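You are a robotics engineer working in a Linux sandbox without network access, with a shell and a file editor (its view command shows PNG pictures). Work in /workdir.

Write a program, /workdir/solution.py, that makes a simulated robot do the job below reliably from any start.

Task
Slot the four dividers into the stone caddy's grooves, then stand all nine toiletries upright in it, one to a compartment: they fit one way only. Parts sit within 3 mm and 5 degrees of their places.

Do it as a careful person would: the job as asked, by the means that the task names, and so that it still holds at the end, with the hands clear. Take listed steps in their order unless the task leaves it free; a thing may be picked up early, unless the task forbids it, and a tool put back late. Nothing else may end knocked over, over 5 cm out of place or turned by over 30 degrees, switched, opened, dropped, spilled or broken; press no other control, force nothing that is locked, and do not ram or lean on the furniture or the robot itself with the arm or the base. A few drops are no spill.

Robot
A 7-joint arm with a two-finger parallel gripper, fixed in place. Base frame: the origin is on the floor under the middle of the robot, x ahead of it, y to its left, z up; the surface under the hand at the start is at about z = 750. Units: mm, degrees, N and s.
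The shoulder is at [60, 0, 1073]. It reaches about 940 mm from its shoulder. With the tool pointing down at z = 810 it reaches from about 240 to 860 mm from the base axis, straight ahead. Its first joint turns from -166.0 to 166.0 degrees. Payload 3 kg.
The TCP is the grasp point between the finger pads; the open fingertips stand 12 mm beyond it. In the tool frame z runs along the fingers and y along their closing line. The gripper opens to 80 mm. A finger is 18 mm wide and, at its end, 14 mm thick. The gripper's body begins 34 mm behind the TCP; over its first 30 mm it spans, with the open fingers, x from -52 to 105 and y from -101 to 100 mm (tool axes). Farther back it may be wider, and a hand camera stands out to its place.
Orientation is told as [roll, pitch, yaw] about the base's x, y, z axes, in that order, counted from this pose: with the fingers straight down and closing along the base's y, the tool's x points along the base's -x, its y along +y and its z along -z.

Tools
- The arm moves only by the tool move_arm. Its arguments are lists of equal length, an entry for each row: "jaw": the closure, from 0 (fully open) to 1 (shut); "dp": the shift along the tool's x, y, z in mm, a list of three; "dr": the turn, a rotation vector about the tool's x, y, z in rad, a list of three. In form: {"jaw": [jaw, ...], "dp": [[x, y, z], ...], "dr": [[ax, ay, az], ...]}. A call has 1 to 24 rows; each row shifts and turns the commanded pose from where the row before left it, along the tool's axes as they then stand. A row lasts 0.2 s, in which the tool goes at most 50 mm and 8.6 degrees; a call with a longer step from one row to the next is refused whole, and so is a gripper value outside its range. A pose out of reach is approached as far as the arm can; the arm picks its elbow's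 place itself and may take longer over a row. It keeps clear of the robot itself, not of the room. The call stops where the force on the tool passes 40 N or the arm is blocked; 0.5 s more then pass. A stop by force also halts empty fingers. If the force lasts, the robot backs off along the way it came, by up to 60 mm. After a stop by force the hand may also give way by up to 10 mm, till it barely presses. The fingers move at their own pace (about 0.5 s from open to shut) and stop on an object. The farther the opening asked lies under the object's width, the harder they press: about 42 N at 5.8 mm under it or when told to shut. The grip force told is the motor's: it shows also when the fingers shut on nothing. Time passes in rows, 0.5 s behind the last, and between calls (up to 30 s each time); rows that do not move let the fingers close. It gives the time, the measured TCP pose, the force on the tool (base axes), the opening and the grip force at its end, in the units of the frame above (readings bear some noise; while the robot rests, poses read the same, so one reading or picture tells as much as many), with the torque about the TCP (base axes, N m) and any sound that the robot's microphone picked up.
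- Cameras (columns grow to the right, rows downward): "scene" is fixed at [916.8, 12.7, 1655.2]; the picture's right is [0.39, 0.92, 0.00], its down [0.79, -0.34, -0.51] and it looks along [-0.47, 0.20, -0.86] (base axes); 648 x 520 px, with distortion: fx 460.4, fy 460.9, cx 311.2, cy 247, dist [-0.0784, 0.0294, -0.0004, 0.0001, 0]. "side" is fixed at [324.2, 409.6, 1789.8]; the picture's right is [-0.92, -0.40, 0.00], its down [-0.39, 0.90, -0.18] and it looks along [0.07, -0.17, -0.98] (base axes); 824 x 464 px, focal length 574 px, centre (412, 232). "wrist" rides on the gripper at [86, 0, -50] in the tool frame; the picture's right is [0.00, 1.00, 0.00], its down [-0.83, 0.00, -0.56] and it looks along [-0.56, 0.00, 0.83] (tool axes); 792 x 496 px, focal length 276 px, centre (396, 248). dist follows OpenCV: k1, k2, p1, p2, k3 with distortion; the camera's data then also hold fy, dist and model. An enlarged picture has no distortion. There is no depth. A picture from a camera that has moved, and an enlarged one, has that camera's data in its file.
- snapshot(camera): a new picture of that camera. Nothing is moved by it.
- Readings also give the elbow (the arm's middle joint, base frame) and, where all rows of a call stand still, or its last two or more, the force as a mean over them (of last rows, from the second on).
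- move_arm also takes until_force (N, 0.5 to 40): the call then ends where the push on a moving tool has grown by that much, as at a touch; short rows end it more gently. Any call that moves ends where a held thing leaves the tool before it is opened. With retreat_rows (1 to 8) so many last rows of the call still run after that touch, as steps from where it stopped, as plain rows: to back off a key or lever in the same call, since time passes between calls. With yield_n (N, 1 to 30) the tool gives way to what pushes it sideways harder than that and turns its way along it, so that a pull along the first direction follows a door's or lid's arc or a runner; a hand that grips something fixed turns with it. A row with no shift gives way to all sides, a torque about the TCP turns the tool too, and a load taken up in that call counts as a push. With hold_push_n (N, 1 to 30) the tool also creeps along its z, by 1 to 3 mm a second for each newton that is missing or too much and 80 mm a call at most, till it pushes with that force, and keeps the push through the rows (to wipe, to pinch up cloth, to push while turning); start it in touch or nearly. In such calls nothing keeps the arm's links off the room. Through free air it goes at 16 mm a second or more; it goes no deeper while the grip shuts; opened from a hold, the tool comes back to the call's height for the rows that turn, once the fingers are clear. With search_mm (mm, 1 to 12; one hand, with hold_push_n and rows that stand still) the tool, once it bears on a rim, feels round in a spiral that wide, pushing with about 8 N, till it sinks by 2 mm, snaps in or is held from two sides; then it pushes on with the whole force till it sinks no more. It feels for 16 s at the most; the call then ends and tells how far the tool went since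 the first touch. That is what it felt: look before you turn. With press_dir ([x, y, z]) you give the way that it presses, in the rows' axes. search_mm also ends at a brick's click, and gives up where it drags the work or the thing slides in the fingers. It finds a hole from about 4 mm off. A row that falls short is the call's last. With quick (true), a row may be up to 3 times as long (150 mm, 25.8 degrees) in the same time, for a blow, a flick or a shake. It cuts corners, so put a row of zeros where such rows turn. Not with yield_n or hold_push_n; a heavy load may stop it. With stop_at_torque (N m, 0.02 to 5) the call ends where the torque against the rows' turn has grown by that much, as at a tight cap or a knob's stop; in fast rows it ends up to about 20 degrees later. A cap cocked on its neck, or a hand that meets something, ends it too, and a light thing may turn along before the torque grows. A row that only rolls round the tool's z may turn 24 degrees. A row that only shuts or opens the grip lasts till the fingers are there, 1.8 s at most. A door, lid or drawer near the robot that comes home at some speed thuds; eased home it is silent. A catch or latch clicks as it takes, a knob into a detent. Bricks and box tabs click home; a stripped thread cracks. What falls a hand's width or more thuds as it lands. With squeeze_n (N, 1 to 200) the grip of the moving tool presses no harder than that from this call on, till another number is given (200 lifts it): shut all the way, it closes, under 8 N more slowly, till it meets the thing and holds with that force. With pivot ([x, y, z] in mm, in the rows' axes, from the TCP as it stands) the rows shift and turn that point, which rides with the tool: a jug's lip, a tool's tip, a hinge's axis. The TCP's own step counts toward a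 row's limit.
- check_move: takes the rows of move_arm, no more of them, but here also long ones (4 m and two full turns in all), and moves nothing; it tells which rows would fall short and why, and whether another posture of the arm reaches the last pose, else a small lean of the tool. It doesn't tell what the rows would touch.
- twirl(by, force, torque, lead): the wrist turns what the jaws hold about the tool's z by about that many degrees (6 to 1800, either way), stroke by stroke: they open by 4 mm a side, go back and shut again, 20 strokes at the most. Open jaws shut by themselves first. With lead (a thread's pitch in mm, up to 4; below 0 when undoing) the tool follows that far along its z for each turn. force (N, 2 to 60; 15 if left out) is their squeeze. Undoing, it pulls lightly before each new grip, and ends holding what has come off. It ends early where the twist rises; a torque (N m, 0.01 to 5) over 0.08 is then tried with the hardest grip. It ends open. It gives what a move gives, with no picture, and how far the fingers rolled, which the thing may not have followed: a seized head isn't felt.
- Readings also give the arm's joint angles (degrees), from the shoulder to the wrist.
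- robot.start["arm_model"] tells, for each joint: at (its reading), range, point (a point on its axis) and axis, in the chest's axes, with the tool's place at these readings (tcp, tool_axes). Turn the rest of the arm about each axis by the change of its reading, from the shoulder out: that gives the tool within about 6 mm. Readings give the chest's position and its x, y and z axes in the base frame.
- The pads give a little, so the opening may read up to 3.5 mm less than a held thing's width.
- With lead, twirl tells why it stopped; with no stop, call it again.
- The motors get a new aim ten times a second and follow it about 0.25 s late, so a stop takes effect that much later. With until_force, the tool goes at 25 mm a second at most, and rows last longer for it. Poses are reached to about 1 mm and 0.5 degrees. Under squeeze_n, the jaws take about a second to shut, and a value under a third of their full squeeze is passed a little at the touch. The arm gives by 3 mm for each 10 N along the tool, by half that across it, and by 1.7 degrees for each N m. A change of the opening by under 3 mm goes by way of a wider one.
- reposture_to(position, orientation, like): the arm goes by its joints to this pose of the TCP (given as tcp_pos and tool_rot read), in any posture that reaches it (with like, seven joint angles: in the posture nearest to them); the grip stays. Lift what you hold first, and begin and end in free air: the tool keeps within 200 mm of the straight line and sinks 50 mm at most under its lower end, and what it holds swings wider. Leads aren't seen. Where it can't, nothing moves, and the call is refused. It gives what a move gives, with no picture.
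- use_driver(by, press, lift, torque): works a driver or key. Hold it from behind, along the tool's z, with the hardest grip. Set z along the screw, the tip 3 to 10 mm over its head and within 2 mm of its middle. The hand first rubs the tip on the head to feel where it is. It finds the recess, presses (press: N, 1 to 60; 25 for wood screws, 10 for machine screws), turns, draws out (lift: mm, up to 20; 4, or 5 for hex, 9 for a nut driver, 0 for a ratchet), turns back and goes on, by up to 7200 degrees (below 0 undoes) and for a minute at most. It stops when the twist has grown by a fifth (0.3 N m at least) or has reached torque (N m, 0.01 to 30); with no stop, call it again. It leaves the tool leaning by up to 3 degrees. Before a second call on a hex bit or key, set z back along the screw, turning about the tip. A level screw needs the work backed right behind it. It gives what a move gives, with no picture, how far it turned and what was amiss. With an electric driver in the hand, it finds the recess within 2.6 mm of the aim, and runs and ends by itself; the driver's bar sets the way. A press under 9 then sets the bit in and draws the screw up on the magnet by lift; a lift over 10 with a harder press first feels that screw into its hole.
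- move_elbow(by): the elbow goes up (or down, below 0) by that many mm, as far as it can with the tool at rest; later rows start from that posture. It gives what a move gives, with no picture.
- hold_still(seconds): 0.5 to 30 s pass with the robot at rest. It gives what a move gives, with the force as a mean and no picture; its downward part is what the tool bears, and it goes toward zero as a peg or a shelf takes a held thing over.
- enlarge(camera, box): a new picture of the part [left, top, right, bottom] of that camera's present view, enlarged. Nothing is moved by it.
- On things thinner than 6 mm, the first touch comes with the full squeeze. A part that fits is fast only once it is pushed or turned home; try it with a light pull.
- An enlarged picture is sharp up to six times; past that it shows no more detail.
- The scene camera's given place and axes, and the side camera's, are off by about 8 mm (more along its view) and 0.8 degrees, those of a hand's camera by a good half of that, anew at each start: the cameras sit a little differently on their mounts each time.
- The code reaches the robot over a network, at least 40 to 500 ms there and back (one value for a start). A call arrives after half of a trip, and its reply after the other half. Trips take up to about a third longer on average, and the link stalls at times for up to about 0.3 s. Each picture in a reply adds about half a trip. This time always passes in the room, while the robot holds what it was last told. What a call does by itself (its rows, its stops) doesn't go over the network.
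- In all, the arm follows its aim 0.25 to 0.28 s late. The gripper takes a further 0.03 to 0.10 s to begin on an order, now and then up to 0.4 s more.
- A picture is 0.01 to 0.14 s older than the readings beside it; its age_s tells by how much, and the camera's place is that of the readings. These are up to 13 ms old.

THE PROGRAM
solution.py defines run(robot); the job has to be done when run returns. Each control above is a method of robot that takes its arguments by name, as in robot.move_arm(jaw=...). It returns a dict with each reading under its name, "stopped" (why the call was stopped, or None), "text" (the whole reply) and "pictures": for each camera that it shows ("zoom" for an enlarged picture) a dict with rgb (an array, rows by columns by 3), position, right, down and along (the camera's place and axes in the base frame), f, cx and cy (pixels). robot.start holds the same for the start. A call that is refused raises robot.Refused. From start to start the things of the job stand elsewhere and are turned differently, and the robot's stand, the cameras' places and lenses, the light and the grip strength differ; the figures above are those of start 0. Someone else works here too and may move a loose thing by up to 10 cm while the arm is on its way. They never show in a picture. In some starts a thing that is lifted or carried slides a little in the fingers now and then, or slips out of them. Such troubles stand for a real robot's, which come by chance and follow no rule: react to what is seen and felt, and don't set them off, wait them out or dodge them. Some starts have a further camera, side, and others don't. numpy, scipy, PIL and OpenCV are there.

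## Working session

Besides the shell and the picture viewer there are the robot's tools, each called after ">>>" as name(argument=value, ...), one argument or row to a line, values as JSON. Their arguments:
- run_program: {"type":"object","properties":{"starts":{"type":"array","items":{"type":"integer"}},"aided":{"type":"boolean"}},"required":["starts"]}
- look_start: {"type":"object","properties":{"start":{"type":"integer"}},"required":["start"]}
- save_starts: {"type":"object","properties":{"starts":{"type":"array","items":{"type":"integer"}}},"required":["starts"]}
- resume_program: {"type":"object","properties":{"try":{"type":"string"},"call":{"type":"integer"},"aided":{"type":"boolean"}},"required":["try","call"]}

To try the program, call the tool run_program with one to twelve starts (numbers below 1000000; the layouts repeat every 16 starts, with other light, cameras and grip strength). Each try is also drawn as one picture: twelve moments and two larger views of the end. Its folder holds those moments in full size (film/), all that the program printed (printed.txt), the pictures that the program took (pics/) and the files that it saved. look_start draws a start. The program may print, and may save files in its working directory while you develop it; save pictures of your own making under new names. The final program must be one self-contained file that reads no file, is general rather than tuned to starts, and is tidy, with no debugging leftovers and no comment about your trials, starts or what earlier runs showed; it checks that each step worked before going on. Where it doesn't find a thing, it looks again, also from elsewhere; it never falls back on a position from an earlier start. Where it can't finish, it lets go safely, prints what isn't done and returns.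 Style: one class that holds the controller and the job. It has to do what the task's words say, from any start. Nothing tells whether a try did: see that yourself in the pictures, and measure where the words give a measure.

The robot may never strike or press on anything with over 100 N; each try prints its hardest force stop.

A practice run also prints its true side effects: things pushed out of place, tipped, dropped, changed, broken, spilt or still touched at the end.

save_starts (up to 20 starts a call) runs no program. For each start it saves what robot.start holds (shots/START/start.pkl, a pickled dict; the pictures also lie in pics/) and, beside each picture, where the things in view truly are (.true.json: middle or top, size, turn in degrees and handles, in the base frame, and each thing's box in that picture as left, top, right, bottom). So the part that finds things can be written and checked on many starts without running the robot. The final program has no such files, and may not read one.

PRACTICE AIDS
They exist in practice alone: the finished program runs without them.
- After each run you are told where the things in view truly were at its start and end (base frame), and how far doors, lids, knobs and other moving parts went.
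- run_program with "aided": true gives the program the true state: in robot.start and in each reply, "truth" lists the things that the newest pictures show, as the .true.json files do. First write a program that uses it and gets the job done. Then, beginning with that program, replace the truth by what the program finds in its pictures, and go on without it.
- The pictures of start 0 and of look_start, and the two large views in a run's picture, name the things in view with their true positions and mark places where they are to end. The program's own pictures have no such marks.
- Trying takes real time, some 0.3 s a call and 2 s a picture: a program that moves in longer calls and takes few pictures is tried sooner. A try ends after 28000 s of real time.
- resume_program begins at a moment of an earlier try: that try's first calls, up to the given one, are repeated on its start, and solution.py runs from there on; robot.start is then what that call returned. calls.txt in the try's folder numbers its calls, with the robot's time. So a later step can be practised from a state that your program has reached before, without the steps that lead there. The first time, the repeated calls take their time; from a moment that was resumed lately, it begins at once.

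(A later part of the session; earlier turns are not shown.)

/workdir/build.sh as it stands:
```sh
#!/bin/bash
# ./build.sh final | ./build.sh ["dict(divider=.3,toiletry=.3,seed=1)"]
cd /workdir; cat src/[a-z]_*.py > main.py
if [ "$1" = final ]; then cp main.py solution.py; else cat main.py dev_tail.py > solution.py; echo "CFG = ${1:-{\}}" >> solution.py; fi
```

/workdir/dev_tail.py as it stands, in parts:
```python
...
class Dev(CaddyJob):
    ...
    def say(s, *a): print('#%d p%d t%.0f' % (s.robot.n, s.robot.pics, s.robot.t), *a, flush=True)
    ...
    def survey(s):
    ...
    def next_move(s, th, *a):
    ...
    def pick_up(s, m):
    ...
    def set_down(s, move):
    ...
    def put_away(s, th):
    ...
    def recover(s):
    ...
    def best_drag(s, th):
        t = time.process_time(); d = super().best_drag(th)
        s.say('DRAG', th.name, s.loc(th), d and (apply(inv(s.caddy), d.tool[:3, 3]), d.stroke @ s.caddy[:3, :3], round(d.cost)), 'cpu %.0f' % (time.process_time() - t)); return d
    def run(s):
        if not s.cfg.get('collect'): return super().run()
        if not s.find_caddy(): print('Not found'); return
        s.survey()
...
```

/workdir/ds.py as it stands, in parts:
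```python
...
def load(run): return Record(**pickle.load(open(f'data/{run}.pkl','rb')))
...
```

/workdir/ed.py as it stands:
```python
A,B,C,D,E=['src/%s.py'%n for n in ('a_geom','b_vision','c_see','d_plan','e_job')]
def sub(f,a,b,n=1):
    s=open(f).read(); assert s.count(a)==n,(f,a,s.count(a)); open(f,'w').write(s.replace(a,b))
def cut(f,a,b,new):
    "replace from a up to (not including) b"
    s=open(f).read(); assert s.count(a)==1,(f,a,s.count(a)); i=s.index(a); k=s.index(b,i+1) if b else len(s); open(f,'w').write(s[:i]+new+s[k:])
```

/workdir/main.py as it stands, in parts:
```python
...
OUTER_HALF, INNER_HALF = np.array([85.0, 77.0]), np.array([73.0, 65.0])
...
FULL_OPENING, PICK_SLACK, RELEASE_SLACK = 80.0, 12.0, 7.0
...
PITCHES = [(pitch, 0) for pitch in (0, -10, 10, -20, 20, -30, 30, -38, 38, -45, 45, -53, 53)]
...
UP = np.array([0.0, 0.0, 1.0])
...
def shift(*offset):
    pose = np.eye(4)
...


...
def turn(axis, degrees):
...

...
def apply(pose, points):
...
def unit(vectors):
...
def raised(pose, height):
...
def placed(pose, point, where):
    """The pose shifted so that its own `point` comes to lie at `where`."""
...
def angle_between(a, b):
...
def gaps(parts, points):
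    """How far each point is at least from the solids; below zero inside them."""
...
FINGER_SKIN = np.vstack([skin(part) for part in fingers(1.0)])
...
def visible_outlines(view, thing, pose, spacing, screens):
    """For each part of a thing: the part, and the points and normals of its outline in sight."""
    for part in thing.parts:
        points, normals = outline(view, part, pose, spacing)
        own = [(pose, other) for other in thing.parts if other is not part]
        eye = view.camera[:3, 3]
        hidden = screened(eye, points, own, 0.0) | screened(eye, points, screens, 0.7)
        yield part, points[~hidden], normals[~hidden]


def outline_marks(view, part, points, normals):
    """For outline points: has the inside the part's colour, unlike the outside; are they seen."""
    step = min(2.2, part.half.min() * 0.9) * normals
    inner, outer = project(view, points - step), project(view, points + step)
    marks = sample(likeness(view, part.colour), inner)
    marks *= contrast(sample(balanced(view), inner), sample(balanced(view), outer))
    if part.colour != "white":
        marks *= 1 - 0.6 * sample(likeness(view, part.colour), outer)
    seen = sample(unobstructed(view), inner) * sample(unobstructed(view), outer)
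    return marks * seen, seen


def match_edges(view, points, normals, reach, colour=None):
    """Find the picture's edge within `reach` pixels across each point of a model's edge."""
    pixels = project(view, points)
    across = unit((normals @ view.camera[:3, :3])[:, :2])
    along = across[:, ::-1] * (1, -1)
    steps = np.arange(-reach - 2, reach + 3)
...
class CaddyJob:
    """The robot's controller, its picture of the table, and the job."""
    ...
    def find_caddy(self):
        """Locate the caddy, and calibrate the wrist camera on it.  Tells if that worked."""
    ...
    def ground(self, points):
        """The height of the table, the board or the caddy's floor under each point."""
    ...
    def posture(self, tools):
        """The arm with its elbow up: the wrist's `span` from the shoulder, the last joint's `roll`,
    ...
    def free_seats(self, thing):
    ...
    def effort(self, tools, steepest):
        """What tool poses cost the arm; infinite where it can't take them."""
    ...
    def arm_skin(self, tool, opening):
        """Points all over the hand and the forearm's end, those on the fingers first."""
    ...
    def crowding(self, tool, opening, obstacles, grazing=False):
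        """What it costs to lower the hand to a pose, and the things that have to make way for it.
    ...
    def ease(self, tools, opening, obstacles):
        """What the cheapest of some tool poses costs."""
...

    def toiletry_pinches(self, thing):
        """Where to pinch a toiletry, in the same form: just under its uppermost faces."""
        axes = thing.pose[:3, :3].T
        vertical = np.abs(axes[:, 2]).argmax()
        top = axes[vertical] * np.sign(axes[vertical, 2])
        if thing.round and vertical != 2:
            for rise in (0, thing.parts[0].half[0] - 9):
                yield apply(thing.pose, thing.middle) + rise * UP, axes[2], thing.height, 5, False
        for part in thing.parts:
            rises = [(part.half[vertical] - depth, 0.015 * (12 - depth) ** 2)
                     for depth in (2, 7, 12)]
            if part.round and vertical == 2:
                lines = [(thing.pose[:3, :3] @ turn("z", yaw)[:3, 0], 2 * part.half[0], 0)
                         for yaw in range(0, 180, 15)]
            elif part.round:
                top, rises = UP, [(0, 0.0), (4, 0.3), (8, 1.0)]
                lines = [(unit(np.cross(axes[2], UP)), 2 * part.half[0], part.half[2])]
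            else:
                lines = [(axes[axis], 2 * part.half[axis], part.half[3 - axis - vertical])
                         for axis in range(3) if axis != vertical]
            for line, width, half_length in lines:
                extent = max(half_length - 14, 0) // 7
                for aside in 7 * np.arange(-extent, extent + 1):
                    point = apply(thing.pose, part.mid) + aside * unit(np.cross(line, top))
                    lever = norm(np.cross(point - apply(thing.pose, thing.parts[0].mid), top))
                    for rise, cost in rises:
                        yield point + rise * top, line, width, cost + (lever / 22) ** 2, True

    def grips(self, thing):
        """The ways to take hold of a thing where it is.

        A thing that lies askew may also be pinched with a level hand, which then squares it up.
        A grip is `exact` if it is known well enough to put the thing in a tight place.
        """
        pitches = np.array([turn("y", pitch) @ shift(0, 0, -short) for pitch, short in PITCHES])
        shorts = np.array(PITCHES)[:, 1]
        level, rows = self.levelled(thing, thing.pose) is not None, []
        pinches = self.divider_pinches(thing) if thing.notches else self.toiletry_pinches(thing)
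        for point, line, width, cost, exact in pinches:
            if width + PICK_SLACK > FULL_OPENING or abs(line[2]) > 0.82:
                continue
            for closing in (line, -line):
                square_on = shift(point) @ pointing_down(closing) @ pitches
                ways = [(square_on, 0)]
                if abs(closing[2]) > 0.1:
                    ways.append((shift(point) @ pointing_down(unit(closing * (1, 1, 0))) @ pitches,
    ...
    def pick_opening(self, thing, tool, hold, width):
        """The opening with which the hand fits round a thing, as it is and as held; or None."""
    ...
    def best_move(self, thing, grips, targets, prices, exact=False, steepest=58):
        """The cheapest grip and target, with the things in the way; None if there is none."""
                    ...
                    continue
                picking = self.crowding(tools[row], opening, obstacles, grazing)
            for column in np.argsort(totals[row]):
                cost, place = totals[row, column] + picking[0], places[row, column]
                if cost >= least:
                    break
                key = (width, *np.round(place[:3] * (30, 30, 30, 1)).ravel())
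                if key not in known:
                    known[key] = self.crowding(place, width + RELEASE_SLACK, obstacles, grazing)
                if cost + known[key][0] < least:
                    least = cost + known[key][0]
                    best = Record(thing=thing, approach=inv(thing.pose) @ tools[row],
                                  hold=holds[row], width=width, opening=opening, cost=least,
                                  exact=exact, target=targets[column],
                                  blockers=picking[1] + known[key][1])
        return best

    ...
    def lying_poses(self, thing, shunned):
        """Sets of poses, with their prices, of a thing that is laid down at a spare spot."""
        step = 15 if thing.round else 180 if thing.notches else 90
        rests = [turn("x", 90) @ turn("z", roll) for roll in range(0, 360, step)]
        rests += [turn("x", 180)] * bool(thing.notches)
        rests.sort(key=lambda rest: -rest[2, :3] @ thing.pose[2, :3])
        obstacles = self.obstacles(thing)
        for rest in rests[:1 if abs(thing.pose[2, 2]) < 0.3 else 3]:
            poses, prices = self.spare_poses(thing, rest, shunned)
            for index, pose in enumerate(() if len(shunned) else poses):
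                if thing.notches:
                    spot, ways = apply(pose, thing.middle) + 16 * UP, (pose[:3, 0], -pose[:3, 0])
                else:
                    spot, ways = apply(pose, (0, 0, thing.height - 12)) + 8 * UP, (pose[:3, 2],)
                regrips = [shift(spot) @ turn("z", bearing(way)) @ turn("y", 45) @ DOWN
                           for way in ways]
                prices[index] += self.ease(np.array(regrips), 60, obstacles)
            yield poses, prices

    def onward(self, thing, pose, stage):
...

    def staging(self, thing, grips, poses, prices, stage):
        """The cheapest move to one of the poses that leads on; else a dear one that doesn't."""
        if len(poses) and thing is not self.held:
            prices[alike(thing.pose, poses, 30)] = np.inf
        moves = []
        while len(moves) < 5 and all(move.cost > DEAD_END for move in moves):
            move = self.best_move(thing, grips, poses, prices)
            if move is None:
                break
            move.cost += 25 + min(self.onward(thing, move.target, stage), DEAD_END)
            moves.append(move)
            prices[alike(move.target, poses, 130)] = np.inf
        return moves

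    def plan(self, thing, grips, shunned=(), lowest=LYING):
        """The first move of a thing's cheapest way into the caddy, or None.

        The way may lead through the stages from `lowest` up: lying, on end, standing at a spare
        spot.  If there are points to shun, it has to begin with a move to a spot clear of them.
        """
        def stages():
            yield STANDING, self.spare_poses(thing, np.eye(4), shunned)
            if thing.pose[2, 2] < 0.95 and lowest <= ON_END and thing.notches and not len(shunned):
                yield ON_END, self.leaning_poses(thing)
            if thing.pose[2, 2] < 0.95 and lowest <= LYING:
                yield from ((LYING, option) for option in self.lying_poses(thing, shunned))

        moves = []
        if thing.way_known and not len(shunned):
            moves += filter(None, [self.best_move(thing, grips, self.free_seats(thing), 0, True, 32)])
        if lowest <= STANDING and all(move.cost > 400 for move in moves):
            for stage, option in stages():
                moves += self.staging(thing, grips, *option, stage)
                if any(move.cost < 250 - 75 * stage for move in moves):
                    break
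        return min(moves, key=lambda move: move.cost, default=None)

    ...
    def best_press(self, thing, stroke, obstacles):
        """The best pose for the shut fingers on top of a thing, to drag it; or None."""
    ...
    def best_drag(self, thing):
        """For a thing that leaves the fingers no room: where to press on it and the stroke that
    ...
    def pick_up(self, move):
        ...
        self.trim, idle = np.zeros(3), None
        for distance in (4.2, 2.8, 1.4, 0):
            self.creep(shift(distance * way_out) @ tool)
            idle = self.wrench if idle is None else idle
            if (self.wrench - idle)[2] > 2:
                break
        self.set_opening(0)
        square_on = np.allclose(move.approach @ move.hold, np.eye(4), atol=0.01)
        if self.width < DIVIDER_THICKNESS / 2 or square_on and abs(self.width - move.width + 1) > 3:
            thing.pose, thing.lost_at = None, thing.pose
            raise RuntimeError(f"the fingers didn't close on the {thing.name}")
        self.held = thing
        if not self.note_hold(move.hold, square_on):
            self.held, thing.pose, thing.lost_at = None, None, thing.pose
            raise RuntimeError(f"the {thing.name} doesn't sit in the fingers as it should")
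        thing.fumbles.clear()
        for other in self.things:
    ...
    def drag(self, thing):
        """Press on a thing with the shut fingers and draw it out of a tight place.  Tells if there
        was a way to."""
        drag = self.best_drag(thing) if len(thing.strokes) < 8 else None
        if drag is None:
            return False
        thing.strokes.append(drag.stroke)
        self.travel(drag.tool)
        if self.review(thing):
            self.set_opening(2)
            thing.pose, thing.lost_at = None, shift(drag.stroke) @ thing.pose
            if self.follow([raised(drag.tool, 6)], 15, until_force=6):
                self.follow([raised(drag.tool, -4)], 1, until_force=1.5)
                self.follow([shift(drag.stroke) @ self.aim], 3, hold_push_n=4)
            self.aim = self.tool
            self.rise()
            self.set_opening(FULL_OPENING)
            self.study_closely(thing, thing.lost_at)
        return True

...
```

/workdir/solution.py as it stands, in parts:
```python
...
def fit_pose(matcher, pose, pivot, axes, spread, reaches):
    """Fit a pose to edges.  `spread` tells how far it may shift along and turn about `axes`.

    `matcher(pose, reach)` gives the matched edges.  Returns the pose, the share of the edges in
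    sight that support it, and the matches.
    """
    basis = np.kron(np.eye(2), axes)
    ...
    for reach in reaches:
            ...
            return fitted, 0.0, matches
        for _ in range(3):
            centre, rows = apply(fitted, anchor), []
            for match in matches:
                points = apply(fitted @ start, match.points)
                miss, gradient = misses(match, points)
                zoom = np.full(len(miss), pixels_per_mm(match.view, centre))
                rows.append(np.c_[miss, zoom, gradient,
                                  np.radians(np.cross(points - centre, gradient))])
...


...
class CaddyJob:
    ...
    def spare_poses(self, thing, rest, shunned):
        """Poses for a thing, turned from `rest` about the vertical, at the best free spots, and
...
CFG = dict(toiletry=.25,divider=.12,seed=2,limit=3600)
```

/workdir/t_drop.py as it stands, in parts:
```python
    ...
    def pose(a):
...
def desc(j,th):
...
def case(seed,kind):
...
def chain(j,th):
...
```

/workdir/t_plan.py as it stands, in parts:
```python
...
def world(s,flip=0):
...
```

```bash
cd /workdir && cat > /tmp/e5.py <<'EOF'
import sys; sys.path.insert(0,'/workdir')
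from ed import *
cut(D,'''        for part in thing.parts:
            rises =''','''    def grips(self''','''        for part in thing.parts:
            rises = [(part.half[vertical] - depth, 0.015 * (12 - depth) ** 2)
                     for depth in (-3, 2, 7, 12)]
            if part.round and vertical == 2:
                lines = [(thing.pose[:3, :3] @ turn("z", yaw)[:3, 0], 2 * part.half[0], 0)
                         for yaw in range(0, 180, 15)]
            elif part.round:
                top, rises = unit(UP - axes[2, 2] * axes[2]), [(0, 0.0), (4, 0.3), (8, 1.0)]
                lines = [(np.cross(axes[2], top), 2 * part.half[0], part.half[2])]
            else:
                lines = [(axes[axis], 2 * part.half[axis], part.half[3 - axis - vertical])
                         for axis in range(3) if axis != vertical]
            for line, width, half_length in lines:
                extent = max(half_length - 14, 0) // 7
                asides = [(7 * k, True) for k in np.arange(-extent, extent + 1)]
                if half_length and not level:
                    asides += [(half_length - 4, False), (4 - half_length, False)]
                for aside, central in asides:
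                    point = apply(thing.pose, part.mid) + aside * np.cross(line, top)
                    lever = norm(np.cross(point - apply(thing.pose, thing.parts[0].mid), top))
                    for rise, cost in rises:
                        firm = central and rise < part.half[vertical]
                        yield point + rise * top, line, width, cost + (lever / 22) ** 2 + 8 * (not firm), firm

''')
sub(D,'''    def toiletry_pinches(self, thing):
        """Where to pinch a toiletry, in the same form: just under its uppermost faces."""
''','''    def toiletry_pinches(self, thing, level):
        """Where to pinch a toiletry, in the same form: just under its uppermost faces, and near
        their ends too if it doesn't rest level."""
''')
sub(D,"else self.toiletry_pinches(thing)","else self.toiletry_pinches(thing, level)")
sub(E,"or square_on and abs(self.width - move.width + 1) > 3:","or abs(self.width - move.width + 1) > (3 if square_on else 7):")
sub(D,'''                    known[key] = self.crowding(place, width + RELEASE_SLACK, obstacles, grazing)
                if cost + known[key][0] < least:
''','''                    known[key] = self.crowding(place, width + RELEASE_SLACK, obstacles, grazing)
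                if cost + known[key][0] < least:
''')
EOF
python3 /tmp/e5.py; ./build.sh; cat > /tmp/q6.py <<'EOF'
import sys; sys.path.insert(0,'/workdir')
from t_drop import *
j,th=case(69,'t'); th.pose=placed(th.pose,th.middle,apply(j.caddy,(137,29,25)))
g=j.grips(th); print(len(g.costs),np.isfinite(g.costs).sum())
for poses,prices in j.lying_poses(th,()):
    m=j.best_move(th,g,poses,prices); print(len(poses),np.isfinite(prices).sum(),m and m.cost)
    m=j.best_move(th,g,poses,0*np.nan_to_num(prices)); print(m and m.cost)
print([ (round(p,0),s, j.pick_opening(th,t,h,51)) for (p,s),t,h in zip(PITCHES,g.tools[24*0+30:],g.holds[30:])])
EOF
python3 /tmp/q6.py
```

```text
1440 711
180 49 None
None
180 49 None
None
180 49 None
None
[(0, 0, np.float64(63.0)), (-10, 0, np.float64(63.0)), (10, 0, np.float64(63.0)), (-20, 0, np.float64(63.0)), (20, 0, np.float64(63.0)), (-30, 0, np.float64(63.0)), (30, 0, np.float64(63.0)), (-38, 0, np.float64(63.0)), (38, 0, np.float64(63.0)), (-45, 0, np.float64(63.0)), (45, 0, np.float64(63.0)), (-53, 0, np.float64(63.0)), (53, 0, np.float64(63.0)), (-50, 5, np.float64(63.0)), (50, 5, np.float64(63.0))]
```

```bash
cd /workdir && cat > /tmp/e6.py <<'EOF'
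import sys; sys.path.insert(0,'/workdir')
from ed import *
sub(D,'''        step = 15 if thing.round else 180 if thing.notches else 90
''','''        upright = abs(thing.pose[2, 2])
        step = 180 if thing.notches else 90 if not thing.round else 45 if upright > 0.9 else 15
''')
sub(D,"rests[:1 if abs(thing.pose[2, 2]) < 0.3 else 3]","rests[:1 if upright < 0.3 else 4]")
sub(D,'''            moves += filter(None, [self.best_move(thing, grips, self.free_seats(thing), 0, True, 32)])
''','''            moves += self.seating(thing, grips)
''')
sub(D,'''    def staging(self''','''    def seating(self, thing, grips):
        """The move straight to a seat, if there is one.  What lies over the seat blocks it."""
        move = self.best_move(thing, grips, self.free_seats(thing), 0, True, 32)
        if move is None:
            return []
        obstacles = self.obstacles(thing)
        column = apply(inv(move.target), obstacles.points) * (1, 1, 0) + thing.parts[0].mid
        owners = np.unique(obstacles.owners[(gaps(thing.parts, column) < 0) & ~obstacles.firm])
        move.blockers = move.blockers + [obstacles.movable[owner] for owner in owners]
        return [move]

    def staging(self''')
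sub(E,'''        drag = self.best_drag(thing) if len(thing.strokes) < 8 else None
''','''        drag = self.best_drag(thing) if len(thing.strokes) < 8 and thing.pose[2, 2] < 0.95 else None
''')
EOF
python3 /tmp/e6.py; ./build.sh; export OMP_NUM_THREADS=1; cat > t_case.py <<'EOF'
from t_drop import *
def restore(f):
    st,th,a,truth=pickle.load(open(f,'rb')); j=CaddyJob.__new__(CaddyJob); vars(j).update(st); return j,th,a,truth
if __name__=='__main__':
  for f in sys.argv[1:]:
    j,th,a,_=restore(f); t=time.time(); print(f,desc(j,th),chain(j,th),'%.0fs'%(time.time()-t))
EOF
python3 t_case.py runs/018_start66/plan_356.pkl runs/018_start66/plan_1899.pkl;  (timeout 500 python3 t_drop.py t "[69,77,62,102,17]+list(range(140,200))" > /tmp/p1.txt 2>&1 & timeout 500 python3 t_drop.py t "range(200,270)" > /tmp/p2.txt 2>&1; wait; cat /tmp/p1.txt /tmp/p2.txt | cut -c1-220)
```

```text
runs/018_start66/plan_356.pkl [  9 -10  37] t121/55 y-90 (True, ['cold:up', 'lay', 'cold:up', 'scen:up', 'up', 'seat']) 25s
runs/018_start66/plan_1899.pkl [ 10 -10  37] t120/55 y-90 (True, ['cott:up', 'nail:up', 'scen:up', 'rose:up', 'hair:up', 'cold:up', 'lay', 'up', 'seat']) 282s
Still running in the background as job /tmp/bash_jobs.1000/030ebf900074 (pid 10435).
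```

```bash
cat /tmp/p1.txt /tmp/p2.txt | cut -c1-220
```

```text
69 BAD cold  [111  12  25] t180/90 y82 DRAG DRAG DRAG DRAG DRAG DRAG DRAG DRAG NOWAY [137  29  25] t180/90 y82 84s
77 BAD cold  [116   5  25] t180/90 y115 DRAG DRAG DRAG DRAG DRAG DRAG DRAG DRAG NOWAY [140  46  25] t180/90 y115 54s
17 OK  rose  [ 72 121   4] t90/90 y-96 DRAG lay up seat 15s
157 OK  cold  [ 5 42 55] t80/53 y113 lay soap:up hair:up lay up seat 14s
186 BAD cold  [46 37 65] t80/11 y-74 DRAG NOWAY [46 49 65] t80/11 y-74 1s
191 OK  cold  [15 33 54] t127/74 y-153 scen:up soap:up rose:up lay rose:up lay up seat 35s
bad 3 of 65
200 OK  cold  [14 35 52] t130/89 y-154 cott:up lay lay up seat 15s
234 OK  nail  [100  27  19] t90/90 y-179 DRAG lay scen:up hair:up up seat 13s
245 OK  hair  [-105   28   18] t90/12 y178 DRAG lay up seat 13s
269 OK  hair  [-109  -33   18] t90/105 y-175 DRAG lay up seat 12s
bad 0 of 70
```

```bash
cd /workdir; cat > /tmp/q6.py <<'EOF'
import sys; sys.path.insert(0,'/workdir')
from t_drop import *
j,th=case(69,'t'); th.pose=placed(th.pose,th.middle,apply(j.caddy,(137,29,25)))
g=j.grips(th); obs=j.obstacles(th)
for poses,prices in j.lying_poses(th,()):
    ok=np.isfinite(g.costs); places=poses@inv(g.holds[ok])[:,None]; e=j.effort(places,58)
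    rows=np.flatnonzero(np.isfinite(e).any(1)); print(len(rows))
    for r in rows:
        t,h=g.tools[ok][r],g.holds[ok][r]; op=j.pick_opening(th,t,h,51); c=e[r].argmin()
        print('tcp',inv(h)[:3,3],'tilt %.0f %.0f'%(angle_between(t[:3,2],-UP),angle_between(places[r,c][:3,2],-UP)),'camlow' if t[2,0]<0 else '',op,op and j.crowding(t,op,obs)[0],j.crowding(places[r,c],58,obs)[0],j.posture(t).span.round())
    break
EOF
python3 /tmp/q6.py | head -50
```

```text
0
```

```bash
cd /workdir; cat > /tmp/q6.py <<'EOF'
import sys; sys.path.insert(0,'/workdir')
from t_drop import *
j,th=case(69,'t'); th.pose=placed(th.pose,th.middle,apply(j.caddy,(137,29,25)))
g=j.grips(th); obs=j.obstacles(th); print(apply(inv(j.caddy),j.shoulder))
for poses,prices in j.lying_poses(th,()):
    ok=np.isfinite(g.costs); places=poses@inv(g.holds[ok])[:,None]; e=j.effort(places,58)
    tilt=angle_between(places[...,:3,2],-UP); print(tilt.min(), np.unique(angle_between(g.tools[ok][:,:3,2],-UP).round()))
    rows=np.flatnonzero(np.isfinite(e).any(1)); print(len(rows))
    for r in rows[:12]:
        t,h=g.tools[ok][r],g.holds[ok][r]; op=j.pick_opening(th,t,h,51); c=e[r].argmin()
        print('tcp',inv(h)[:3,3],'tilt %.0f %.0f'%(angle_between(t[:3,2],-UP),angle_between(places[r,c][:3,2],-UP)),'camlow' if t[2,0]<0 else '',op,op and j.crowding(t,op,obs)[0],j.crowding(places[r,c],58,obs)[0],j.posture(t).span.round())
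EOF
python3 /tmp/q6.py | head -50
```

```text
[-267.5 -603.   313.9]
66.46446495216865 [ 0. 10. 20. 30. 38. 45. 50. 53.]
0
39.51818443650508 [ 0. 10. 20. 30. 38. 45. 50. 53.]
40
tcp [-0. -0. -3.] tilt 53 56  63.0 inf inf 642.0
tcp [-0.  -3.8 -6.2] tilt 50 57  63.0 3.033983848247469 inf 640.0
tcp [-0.  0.  2.] tilt 53 56  63.0 inf inf 643.0
tcp [ 0.  -3.8 -1.2] tilt 50 57  63.0 inf inf 641.0
tcp [-0. -0.  7.] tilt 53 56  63.0 inf inf 644.0
tcp [-0.  -3.8  3.8] tilt 50 57  63.0 inf inf 642.0
tcp [ 0.  0. 12.] tilt 53 56  63.0 inf inf 645.0
tcp [-0.  -3.8  8.8] tilt 50 57  63.0 inf inf 643.0
tcp [-0. -0. -3.] tilt 38 58  63.0 106.0 inf 666.0
tcp [-0.  0. -3.] tilt 45 52  63.0 107.92839275167641 inf 669.0
tcp [-0.  0. -3.] tilt 53 46  63.0 inf inf 675.0
tcp [ 1.  -3.7 -6.2] tilt 50 48  63.0 110.36910868614268 inf 672.0
67.47898793124679 [ 0. 10. 20. 30. 38. 45. 50. 53.]
0
36.99999993959536 [ 0. 10. 20. 30. 38. 45. 50. 53.]
78
tcp [-0.  0. -3.] tilt 38 52 camlow 63.0 inf 406.0 640.0
tcp [-0.  0. -3.] tilt 38 52  63.0 3.825983215410867 inf 640.0
tcp [-0. -0. -3.] tilt 45 45  63.0 3.897524107539656 inf 640.0
tcp [-0. -0. -3.] tilt 53 37  63.0 inf inf 642.0
tcp [-0.  -3.8 -6.2] tilt 50 40  63.0 3.033983848247469 inf 640.0
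tcp [-0.  0.  2.] tilt 38 52 camlow 63.0 inf 406.0 641.0
tcp [-0.  0.  2.] tilt 38 52  63.0 3.3961591662161834 inf 641.0
tcp [-0. -0.  2.] tilt 45 45  63.0 inf inf 641.0
tcp [-0.  0.  2.] tilt 53 37  63.0 inf inf 643.0
tcp [ 0.  -3.8 -1.2] tilt 50 40  63.0 inf inf 641.0
tcp [-0. -0.  7.] tilt 38 52  63.0 7.0998417106684295 inf 642.0
tcp [-0. -0.  7.] tilt 45 45  63.0 inf inf 642.0
```

```bash
cd /workdir; cat > /tmp/e7.py <<'EOF'
import sys; sys.path.insert(0,'/workdir')
from ed import *
sub(D,'''[turn("x", 180)] * bool(thing.notches)''','''[turn("x", 180)] * (len(thing.parts) == 1)''')
sub(D,"rests[:1 if upright < 0.3 else 4]","rests[:1 if upright < 0.3 else 5]")
EOF
python3 /tmp/e7.py; ./build.sh; cat > /tmp/q6.py <<'EOF'
import sys; sys.path.insert(0,'/workdir')
from t_drop import *
j,th=case(186,'t')
g=j.grips(th); obs=j.obstacles(th); print(apply(inv(j.caddy),j.shoulder),len(g.costs),np.isfinite(g.costs).sum())
for r in np.argsort(g.costs)[:10]:
        t,h=g.tools[r],g.holds[r]; op=j.pick_opening(th,t,h,g.widths[r])
        print('tcp',inv(h)[:3,3],'tilt %.0f'%(angle_between(t[:3,2],-UP)),'camlow' if t[2,0]<0 else '',g.costs[r],op,op and j.crowding(t,op,obs)[0],j.posture(t).span.round())
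m=j.plan(th,g); print(m and (m.cost,[b.name for b in m.blockers]))
EOF
export OMP_NUM_THREADS=1; python3 /tmp/q6.py | head -50; timeout 300 python3 t_drop.py t "[69,77]" v
```

```text
[-217.4 -752.3  314. ] 570 211
tcp [-0.  0. 18.] tilt 30 camlow 5.952344666036959 63.0 0.0 702.0
tcp [-0.  0. 18.] tilt 30  5.952344666036959 63.0 0.0 702.0
tcp [ 4.   0.3 18. ] tilt 30  5.997522184040585 63.0 0.0 701.0
tcp [ 4.   0.3 18. ] tilt 30 camlow 5.997522184040585 63.0 0.0 701.0
tcp [ 8.   0.6 18. ] tilt 30 camlow 6.463608125438178 63.0 0.0 701.0
tcp [ 8.   0.6 18. ] tilt 30  6.463608125438178 63.0 0.0 701.0
tcp [-0.  0. 18.] tilt 38  6.670259593755414 63.0 0.0 697.0
tcp [-0.  0. 18.] tilt 38 camlow 6.670259593755414 63.0 0.0 697.0
tcp [ 4.   0.3 18. ] tilt 38 camlow 6.8005624806533405 63.0 0.0 696.0
tcp [ 4.   0.3 18. ] tilt 38  6.8005624806533405 63.0 0.0 696.0
None
69 OK  cold  [111  12  25] t180/90 y82 down down soap:up hair:up lay lay up seat 81s
77 BAD cold  [116   5  25] t180/90 y115 nail:up down down down down down down down down down down down down down down down 141s
bad 1 of 2
```

```bash
cd /workdir; cat >> /tmp/q6.py <<'EOF'
for poses,prices in j.lying_poses(th,()):
    ok=np.isfinite(g.costs); places=poses@inv(g.holds[ok])[:,None]; e=j.effort(places,58)
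    print(len(poses),np.isfinite(prices).sum(),np.isfinite(e).sum(),np.isfinite(e+prices).sum())
    m=j.best_move(th,g,poses,prices); print(m and m.cost)
    r=np.argmin(g.costs[ok]+(e+prices).min(1)); c=(e+prices)[r].argmin(); print(angle_between(places[r,c][:3,2],-UP),j.crowding(places[r,c],58,obs)[0],j.crowding(g.tools[ok][r],63,obs)[0])
    P=j.arm_skin(places[r,c],58); h=P[:,2]-j.ground(P); print(h.argmin(),len(FINGER_SKIN),h.min(),apply(inv(places[r,c]),P[h.argmin()]),apply(inv(j.caddy),places[r,c][:3,3]))
EOF
export OMP_NUM_THREADS=1; python3 /tmp/q6.py | tail -5
```

```text
None
180 2 588 0
None
5.73558050936927 inf 2.2089753833330783
43 336 12.660636676078184 [  9.  -43.5  12. ] [ 75.  205.   16.5]
```

```bash
cd /workdir; cat > /tmp/e8.py <<'EOF'
import sys; sys.path.insert(0,'/workdir')
from ed import *
sub(D,'''                prices[index] += self.ease(np.array(regrips), 60, obstacles)
            yield poses, prices
''','''                prices[index] += min(self.ease(np.array(regrips), 60, obstacles), 250)
            yield poses, prices + 400 * (rest[2, 2] < -0.5)
''')
EOF
python3 /tmp/e8.py; ./build.sh; export OMP_NUM_THREADS=1; (timeout 560 python3 t_drop.py t "[69,77,186,157,191,200]+list(range(270,320))" > /tmp/p1.txt 2>&1 & timeout 560 python3 t_drop.py d "range(0,40)" > /tmp/p2.txt 2>&1; wait; cat /tmp/p1.txt /tmp/p2.txt | cut -c1-220)
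```

```text
69 OK  cold  [111  12  25] t180/90 y82 down down soap:up hair:up lay lay up seat 115s
77 OK  cold  [116   5  25] t180/90 y115 nail:up down lay talc:up lay lay talc:up up seat 66s
186 OK  cold  [46 37 65] t80/11 y-74 lay lay lay up seat 7s
157 OK  cold  [ 5 42 55] t80/53 y113 lay soap:up hair:up lay up seat 15s
191 OK  cold  [15 33 54] t127/74 y-153 scen:up soap:up rose:up lay rose:up lay up seat 65s
200 OK  cold  [14 35 52] t130/89 y-154 cott:up lay lay up seat 20s
274 OK  nail  [111 -34  15] t90/0 y-110 DRAG lay up seat 8s
283 OK  lip b [-38 -90  13] t90/90 y89 soap:up lay lay up seat 9s
298 OK  nail  [104   1  15] t90/0 y-161 DRAG hair:up talc:up talc:up lay up seat 17s
bad 0 of 56
0 OK  short [-44 -92  10] t114/91 y-0 lay end up cott:up seat 16s
2 OK  short [ -51 -104   10] t123/90 y-13 lip :up scen:up talc:up hair:up end end up seat 64s
4 OK  short [ 37 -47  42] t90/90 y40 lay end up nail:up seat 16s
11 OK  long  [-19 -94  12] t46/90 y-4 DRAG long:up shor:up cold:up end up cott:up seat 54s
12 OK  short [-16   9  42] t90/90 y-71 lay cold:up cott:up nail:up end up seat 59s
15 OK  short [ 22 -11  42] t90/90 y95 cold:up lay lay end up seat 21s
18 OK  short [ 38 -22  42] t90/90 y-60 end up talc:up soap:up seat 28s
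20 OK  short [  0 -45  42] t90/90 y-49 end up nail:up cott:up seat 21s
23 OK  long  [-19 -95  13] t143/90 y5 shor:up scen:up hair:up end soap:up up seat 92s
25 BAD short [  93 -191    1] t57/90 y0 DRAG DRAG DRAG DRAG DRAG DRAG DRAG DRAG NOWAY [  57 -191    1] t57/90 y0 27s
```

```bash
cd /workdir; cat > /tmp/e9.py <<'EOF'
import sys; sys.path.insert(0,'/workdir')
from ed import *
sub('dev_tail.py','''    def run(s):
        if not s.cfg.get('collect')''','''    forced = None
    def dragtest(s):
        s.find_caddy(); s.survey()
        names = s.cfg['dragtest']; k = int(s.rng.integers(len(names)))
        for name in (names[k:] + names[:k])[:s.cfg.get('count', 3)]:
          try:
            th = next(t for t in s.toiletries if t.name.startswith(name)); T = []
            for side in (0, 1, 2):
                for roll in (range(0, 360, 15) if th.round else (0, 90, 180, 270)):
                    for yaw in (0, 180):
                        p = placed(turn('z', yaw) @ turn('x', 90) @ turn('z', roll), th.middle, np.zeros(3)); q = apply(p, th.skin)
                        w = s.caddy @ turn('z', 90 * side) @ shift(OUTER_HALF[side % 2] + 21 - q[:, 0].min(), 0, -q[:, 2].min()) @ p
                        w = raised(w, s.ground(apply(w, th.middle)) - s.caddy[2, 3]); o = s.obstacles(th)
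                        if side != 1 and gaps(th.parts, apply(inv(w), o.points)).min() > 12: T.append(w)
            m = s.best_move(th, s.grips(th), np.array(T), 0)
            if m is None or m.blockers: s.say('no way to lay', name); continue
            s.cpu = 0
            if not s.pick_up(m): continue
            s.set_down(m)
            for _ in range(2):
                l = apply(inv(s.caddy) @ th.pose, th.skin); gap = np.abs(l[:, 0]).min() - 85; s.say('GAP', gap)
                if gap < 4: break
                stroke = -np.sign(l[0, 0]) * s.caddy[:3, 0] * (gap + 1)
                tool = s.best_press(th, stroke * 0.5, s.obstacles(th))
                if tool is None: s.say('no press'); break
                s.forced = Record(tool=tool, stroke=stroke, cost=0); s.drag(th); s.forced = None
            th.strokes.clear()
            for _ in range(4):
                if th.pose is None: s.survey()
                if s.next_move(th) is not None and not s.cfg.get('force'): s.say('FREE'); break
                if not s.drag(th): break
            s.put_away(th)
          except RuntimeError as e: print('Setback', e); s.recover(); s.survey()
    def run(s):
        if s.cfg.get('dragtest'): return s.dragtest()
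        if not s.cfg.get('collect')''')
sub('dev_tail.py',"d = super().best_drag(th)","d = s.forced or super().best_drag(th)")
EOF
python3 /tmp/e9.py; ./build.sh "dict(dragtest=['hair','rose','lip','nail','talc','scent'],count=3,limit=1500)"
```

```text
(no output)
```

>>> run_program(
  starts=[80,83,84,92],
  aided=true,
)

```text
start 80: the program ran to its end; ended at 72 s after 28 calls; force stops 0; side effects: none; picture: runs/019_start80/film.png
truly, at the start (base frame, mm): long divider middle [382.0, 227.0, 774.0], turned -45.0 degrees; short divider middle [524.0, 86.0, 774.0], turned 135.0 degrees; long divider middle [554.0, 115.0, 774.0], turned 135.0 degrees; short divider middle [412.0, 257.0, 774.0], turned -45.0 degrees; cold cream jar middle [797.0, 97.0, 784.0], turned -45.0 degrees; lip balm middle [268.0, 333.0, 791.0], turned -24.0 degrees; soap carton middle [337.0, 346.0, 794.0], turned 79.0 degrees; cotton bud box middle [661.0, 132.0, 799.0], turned 130.0 degrees; nail polish middle [722.0, 41.0, 799.0], turned 134.0 degrees; scent bottle middle [382.0, 439.0, 804.0], turned 110.0 degrees; rose water bottle middle [772.0, 173.0, 810.0], turned -22.0 degrees; talc tin middle [495.0, 410.0, 816.0], turned -40.0 degrees; hair oil bottle middle [297.0, 516.0, 810.0], turned 166.0 degrees; stone caddy middle [569.0, 272.0, 779.0], turned -45.0 degrees; black work board middle [534.0, 237.0, 760.0], turned -45.0 degrees
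truly, at the end (base frame, mm): long divider middle [382.0, 227.0, 774.0], turned -45.0 degrees; short divider middle [524.0, 86.0, 774.0], turned 135.0 degrees; long divider middle [554.0, 115.0, 774.0], turned 135.0 degrees; short divider middle [412.0, 257.0, 774.0], turned -45.0 degrees; cold cream jar middle [797.0, 97.0, 784.0], turned -45.0 degrees; lip balm middle [268.0, 333.0, 791.0], turned -24.0 degrees; soap carton middle [337.0, 346.0, 794.0], turned 79.0 degrees; cotton bud box middle [661.0, 132.0, 799.0], turned 130.0 degrees; nail polish middle [722.0, 41.0, 799.0], turned 134.0 degrees; scent bottle middle [382.0, 439.0, 804.0], turned 110.0 degrees; rose water bottle middle [772.0, 173.0, 810.0], turned -22.0 degrees; talc tin middle [495.0, 410.0, 816.0], turned -40.0 degrees; hair oil bottle middle [297.0, 516.0, 810.0], turned 166.0 degrees; stone caddy middle [569.0, 272.0, 779.0], turned -45.0 degrees; black work board middle [534.0, 237.0, 760.0], turned -45.0 degrees; bottle cap middle [964.0, 343.0, 955.0], turned -153.0 degrees
calls 28 pics 14 sim 71.7 real 64 cpu 18

start 83: the program ran to its end; ended at 63 s after 28 calls; force stops 0; side effects: none; picture: runs/019_start83/film.png
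truly, at the start (base frame, mm): long divider middle [418.0, 262.0, 774.0], turned -45.0 degrees; short divider middle [559.0, 121.0, 774.0], turned 135.0 degrees; long divider middle [589.0, 151.0, 774.0], turned 135.0 degrees; short divider middle [448.0, 292.0, 774.0], turned -45.0 degrees; cold cream jar middle [704.0, 194.0, 784.0], turned 179.0 degrees; lip balm middle [456.0, 408.0, 791.0], turned 3.0 degrees; soap carton middle [445.0, 490.0, 794.0], turned -107.0 degrees; cotton bud box middle [823.0, 50.0, 790.0], turned 93.0 degrees; nail polish middle [786.0, 153.0, 799.0], turned 166.0 degrees; scent bottle middle [286.0, 453.0, 795.0], turned -130.0 degrees; rose water bottle middle [777.0, 255.0, 810.0], turned 28.0 degrees; talc tin middle [321.0, 545.0, 807.0], turned -15.0 degrees; hair oil bottle middle [386.0, 578.0, 810.0], turned -43.0 degrees; black work board middle [569.0, 272.0, 760.0], turned -45.0 degrees; stone caddy middle [605.0, 308.0, 779.0], turned -45.0 degrees
truly, at the end (base frame, mm): long divider middle [418.0, 262.0, 774.0], turned -45.0 degrees; short divider middle [559.0, 121.0, 774.0], turned 135.0 degrees; long divider middle [589.0, 151.0, 774.0], turned 135.0 degrees; short divider middle [448.0, 292.0, 774.0], turned -45.0 degrees; cold cream jar middle [704.0, 194.0, 784.0], turned 179.0 degrees; lip balm middle [456.0, 408.0, 791.0], turned 3.0 degrees; soap carton middle [445.0, 490.0, 794.0], turned -107.0 degrees; cotton bud box middle [823.0, 50.0, 790.0], turned 93.0 degrees; nail polish middle [786.0, 153.0, 799.0], turned 166.0 degrees; scent bottle middle [286.0, 453.0, 795.0], turned -130.0 degrees; rose water bottle middle [777.0, 255.0, 810.0], turned 28.0 degrees; talc tin middle [321.0, 545.0, 807.0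], turned -15.0 degrees; hair oil bottle middle [386.0, 578.0, 810.0], turned -43.0 degrees; stone caddy middle [605.0, 308.0, 779.0], turned -45.0 degrees; black work board middle [569.0, 272.0, 760.0], turned -45.0 degrees; bottle cap middle [999.0, 378.0, 955.0], turned -153.0 degrees
calls 28 pics 14 sim 63.1 real 62 cpu 18

start 84: the program ran to its end; ended at 71 s after 28 calls; force stops 0; side effects: none; picture: runs/019_start84/film.png
truly, at the start (base frame, mm): long divider middle [489.0, 192.0, 774.0], turned -45.0 degrees; short divider middle [630.0, 50.0, 774.0], turned 135.0 degrees; long divider middle [660.0, 80.0, 774.0], turned 135.0 degrees; short divider middle [518.0, 221.0, 774.0], turned -45.0 degrees; cold cream jar middle [753.0, 103.0, 784.0], turned -45.0 degrees; lip balm middle [579.0, 390.0, 791.0], turned 116.0 degrees; soap carton middle [379.0, 288.0, 794.0], turned 133.0 degrees; cotton bud box middle [817.0, 156.0, 799.0], turned 56.0 degrees; nail polish middle [858.0, -60.0, 790.0], turned -23.0 degrees; scent bottle middle [458.0, 515.0, 795.0], turned 145.0 degrees; rose water bottle middle [764.0, 380.0, 801.0], turned 137.0 degrees; talc tin middle [432.0, 402.0, 816.0], turned -110.0 degrees; hair oil bottle middle [508.0, 433.0, 819.0], turned -4.0 degrees; black work board middle [640.0, 202.0, 760.0], turned -45.0 degrees; stone caddy middle [675.0, 237.0, 779.0], turned -45.0 degrees
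truly, at the end (base frame, mm): long divider middle [489.0, 192.0, 774.0], turned -45.0 degrees; short divider middle [630.0, 50.0, 774.0], turned 135.0 degrees; long divider middle [660.0, 80.0, 774.0], turned 135.0 degrees; short divider middle [518.0, 221.0, 774.0], turned -45.0 degrees; cold cream jar middle [753.0, 103.0, 784.0], turned -45.0 degrees; lip balm middle [579.0, 390.0, 791.0], turned 116.0 degrees; soap carton middle [379.0, 288.0, 794.0], turned 133.0 degrees; cotton bud box middle [817.0, 156.0, 799.0], turned 56.0 degrees; nail polish middle [858.0, -60.0, 790.0], turned -23.0 degrees; scent bottle middle [458.0, 515.0, 795.0], turned 145.0 degrees; rose water bottle middle [764.0, 380.0, 801.0], turned 137.0 degrees; talc tin middle [432.0, 402.0, 816.0], turned -110.0 degrees; hair oil bottle middle [508.0, 433.0, 819.0], turned -4.0 degrees; stone caddy middle [675.0, 237.0, 779.0], turned -45.0 degrees; black work board middle [640.0, 202.0, 760.0], turned -45.0 degrees; bottle cap middle [1070.0, 308.0, 955.0], turned -153.0 degrees
calls 28 pics 14 sim 70.0 real 62 cpu 17

start 92: the program ran to its end; ended at 57 s after 28 calls; force stops 0; side effects: none; picture: runs/019_start92/film.png
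truly, at the start (base frame, mm): long divider middle [489.0, 192.0, 774.0], turned -45.0 degrees; short divider middle [630.0, 50.0, 774.0], turned 135.0 degrees; long divider middle [660.0, 80.0, 774.0], turned 135.0 degrees; short divider middle [518.0, 221.0, 774.0], turned -45.0 degrees; cold cream jar middle [747.0, -72.0, 784.0], turned 161.0 degrees; lip balm middle [400.0, 474.0, 782.0], turned -71.0 degrees; soap carton middle [504.0, 299.0, 794.0], turned -94.0 degrees; cotton bud box middle [897.0, 8.0, 794.0], turned -134.0 degrees; nail polish middle [866.0, -76.0, 790.0], turned -154.0 degrees; scent bottle middle [443.0, 515.0, 795.0], turned -35.0 degrees; rose water bottle middle [828.0, 308.0, 801.0], turned -179.0 degrees; talc tin middle [570.0, 368.0, 816.0], turned 109.0 degrees; hair oil bottle middle [373.0, 298.0, 819.0], turned -11.0 degrees; right wardrobe door middle [215.0, 767.0, 1231.0], turned to 0.0 degrees (shut 0.0, open 86.0)
truly, at the end (base frame, mm): long divider middle [489.0, 192.0, 774.0], turned -45.0 degrees; short divider middle [630.0, 50.0, 774.0], turned 135.0 degrees; long divider middle [660.0, 80.0, 774.0], turned 135.0 degrees; short divider middle [518.0, 221.0, 774.0], turned -45.0 degrees; cold cream jar middle [747.0, -72.0, 784.0], turned 161.0 degrees; lip balm middle [400.0, 474.0, 782.0], turned -71.0 degrees; soap carton middle [504.0, 299.0, 794.0], turned -94.0 degrees; cotton bud box middle [897.0, 8.0, 794.0], turned -134.0 degrees; nail polish middle [866.0, -76.0, 790.0], turned -154.0 degrees; scent bottle middle [443.0, 515.0, 795.0], turned -35.0 degrees; rose water bottle middle [828.0, 308.0, 801.0], turned -179.0 degrees; talc tin middle [570.0, 368.0, 816.0], turned 109.0 degrees; hair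 oil bottle middle [373.0, 298.0, 819.0], turned -11.0 degrees; stone caddy middle [675.0, 237.0, 779.0], turned -45.0 degrees; black work board middle [640.0, 202.0, 760.0], turned -45.0 degrees; bottle cap middle [1070.0, 308.0, 955.0], turned -153.0 degrees
truly, parts that move: right wardrobe door turns from 0 (shut) to 86 (open) degrees: 0 at the start, 0 to 0 on the way, 0 at the end
calls 28 pics 14 sim 56.9 real 55 cpu 16
```

```bash
cd /workdir; cat > /tmp/e9.py <<'EOF'
import sys; sys.path.insert(0,'/workdir')
from ed import *
sub('dev_tail.py','''            for side in (0, 1, 2):
''','''            s.cpu = 0; g = s.grips(th)
            ms = [m for m in (s.best_move(th, g, *s.spare_poses(th, turn('x', 90) @ turn('z', roll), ())) for roll in (0, 90, 180, 270)) if m and not m.blockers]
            if not ms: s.say('no way to lay 1', name); continue
            m = min(ms, key=lambda m: m.cost)
            if not s.pick_up(m): continue
            s.set_down(m)
            for side in (0, 2):
''')
sub('dev_tail.py','''            if m is None or m.blockers: s.say('no way to lay', name); continue
''','''            for _ in range(3):
                if m is None or not m.blockers: break
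                c = s.next_move(m.blockers[0], np.vstack([apply(m.target, th.skin), s.arm_skin(m.target @ inv(m.hold), m.width)]))
                if c is None or not s.pick_up(c): break
                s.set_down(c); m = s.best_move(th, s.grips(th), np.array(T), 0)
            if m is None or m.blockers: s.say('no way to lay', name); continue
''')
sub('dev_tail.py',"if side != 1 and gaps(th.parts, apply(inv(w), o.points)).min() > 12: T.append(w)","T.append(w) if gaps(th.parts, apply(inv(w), o.points)).min() > 12 else 0")
sub('dev_tail.py',"OUTER_HALF[side % 2] + 21","OUTER_HALF[side % 2] + 24")
EOF
python3 /tmp/e9.py; ./build.sh "dict(dragtest=['hair','rose','lip','nail','talc','scent'],count=6,limit=1500)"; cat > /tmp/q7.py <<'EOF'
import sys; sys.path.insert(0,'/workdir')
import t_plan
from solution import *
for lay in (0,3,4,12,6,9):
    j0,_=t_plan.world(lay); j=Dev.__new__(Dev); vars(j).update(vars(j0)); j.cfg=CFG; j.rng=np.random.default_rng(0)
    j.find_caddy=j.survey=lambda:0; out=[]
    j.say=lambda *a:out.append(' '.join(map(str,a))[:18]); j.dump=lambda *a:0; j.pick_up=lambda m:True
    def sd(m): m.thing.pose=m.target
    j.set_down=sd
    def dr(th):
        if j.forced: th.pose=shift(j.forced.stroke)@th.pose
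        return False
    j.drag=dr
    def pa(th): th.pose=j.free_seats(th)[0]; out.append('|')
    j.put_away=pa; j.dragtest(); print(lay,out)
EOF
export OMP_NUM_THREADS=1; timeout 500 python3 /tmp/q7.py
```

```text
(no output)
```

```bash
cd /workdir; grep -n "dragtest" dev_tail.py | head; tail -1 solution.py; ls -la /tmp/q7.py; ps aux | grep -E "python3" | grep -v grep | head
```

```text
152:    def dragtest(s):
154:        names = s.cfg['dragtest']; k = int(s.rng.integers(len(names)))
196:        if s.cfg.get('dragtest'): return s.dragtest()
CFG = dict(dragtest=['hair','rose','lip','nail','talc','scent'],count=6,limit=1500)
-rw-r--r-- 1 agent agent 643 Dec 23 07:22 /tmp/q7.py
```

```bash
cd /workdir; sed -n 150,197p dev_tail.py; sed -i 's/for lay in (0,3,4,12,6,9):/for lay in map(int,sys.argv[1:]):/; s/j.say=lambda \*a:out.append(\(.*\)); j.dump/j.say=lambda *a:print(round(time.process_time()),*a,flush=True); j.dump/' /tmp/q7.py; export OMP_NUM_THREADS=1; timeout 100 python3 -u /tmp/q7.py 3 2>&1 | cut -c1-150 | tail -30
```

```text
        s.say('DRAG', th.name, s.loc(th), d and (apply(inv(s.caddy), d.tool[:3, 3]), d.stroke @ s.caddy[:3, :3], round(d.cost)), 'cpu %.0f' % (time.process_time() - t)); return d
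    forced = None
    def dragtest(s):
        s.find_caddy(); s.survey()
        names = s.cfg['dragtest']; k = int(s.rng.integers(len(names)))
        for name in (names[k:] + names[:k])[:s.cfg.get('count', 3)]:
          try:
            th = next(t for t in s.toiletries if t.name.startswith(name)); T = []
            s.cpu = 0; g = s.grips(th)
            ms = [m for m in (s.best_move(th, g, *s.spare_poses(th, turn('x', 90) @ turn('z', roll), ())) for roll in (0, 90, 180, 270)) if m and not m.blockers]
            if not ms: s.say('no way to lay 1', name); continue
            m = min(ms, key=lambda m: m.cost)
            if not s.pick_up(m): continue
            s.set_down(m)
            for side in (0, 2):
                for roll in (range(0, 360, 15) if th.round else (0, 90, 180, 270)):
                    for yaw in (0, 180):
                        p = placed(turn('z', yaw) @ turn('x', 90) @ turn('z', roll), th.middle, np.zeros(3)); q = apply(p, th.skin)
                        w = s.caddy @ turn('z', 90 * side) @ shift(OUTER_HALF[side % 2] + 24 - q[:, 0].min(), 0, -q[:, 2].min()) @ p
                        w = raised(w, s.ground(apply(w, th.middle)) - s.caddy[2, 3]); o = s.obstacles(th)
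                        T.append(w) if gaps(th.parts, apply(inv(w), o.points)).min() > 12 else 0
            m = s.best_move(th, s.grips(th), np.array(T), 0)
            for _ in range(3):
                if m is None or not m.blockers: break
                c = s.next_move(m.blockers[0], np.vstack([apply(m.target, th.skin), s.arm_skin(m.target @ inv(m.hold), m.width)]))
                if c is None or not s.pick_up(c): break
                s.set_down(c); m = s.best_move(th, s.grips(th), np.array(T), 0)
            if m is None or m.blockers: s.say('no way to lay', name); continue
            s.cpu = 0
            if not s.pick_up(m): continue
            s.set_down(m)
            for _ in range(2):
                l = apply(inv(s.caddy) @ th.pose, th.skin); gap = np.abs(l[:, 0]).min() - 85; s.say('GAP', gap)
                if gap < 4: break
                stroke = -np.sign(l[0, 0]) * s.caddy[:3, 0] * (gap + 1)
                tool = s.best_press(th, stroke * 0.5, s.obstacles(th))
                if tool is None: s.say('no press'); break
                s.forced = Record(tool=tool, stroke=stroke, cost=0); s.drag(th); s.forced = None
            th.strokes.clear()
            for _ in range(4):
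                if th.pose is None: s.survey()
                if s.next_move(th) is not None and not s.cfg.get('force'): s.say('FREE'); break
                if not s.drag(th): break
            s.put_away(th)
          except RuntimeError as e: print('Setback', e); s.recover(); s.survey()
    def run(s):
        if s.cfg.get('dragtest'): return s.dragtest()
        if not s.cfg.get('collect'): return super().run()
20 GAP 23.99999999999993
20 GAP -0.9999999999999858
23 FREE
43 GAP 23.999999999999957
43 GAP -1.0000000000000284
56 GAP 23.999999999999957
56 GAP -1.0000000000000853
59 FREE
```

```bash
cd /workdir; ./build.sh "dict(dragtest=['hair','rose','lip','nail','talc','scent'],count=3,limit=1700)"
```

```text
(no output)
```

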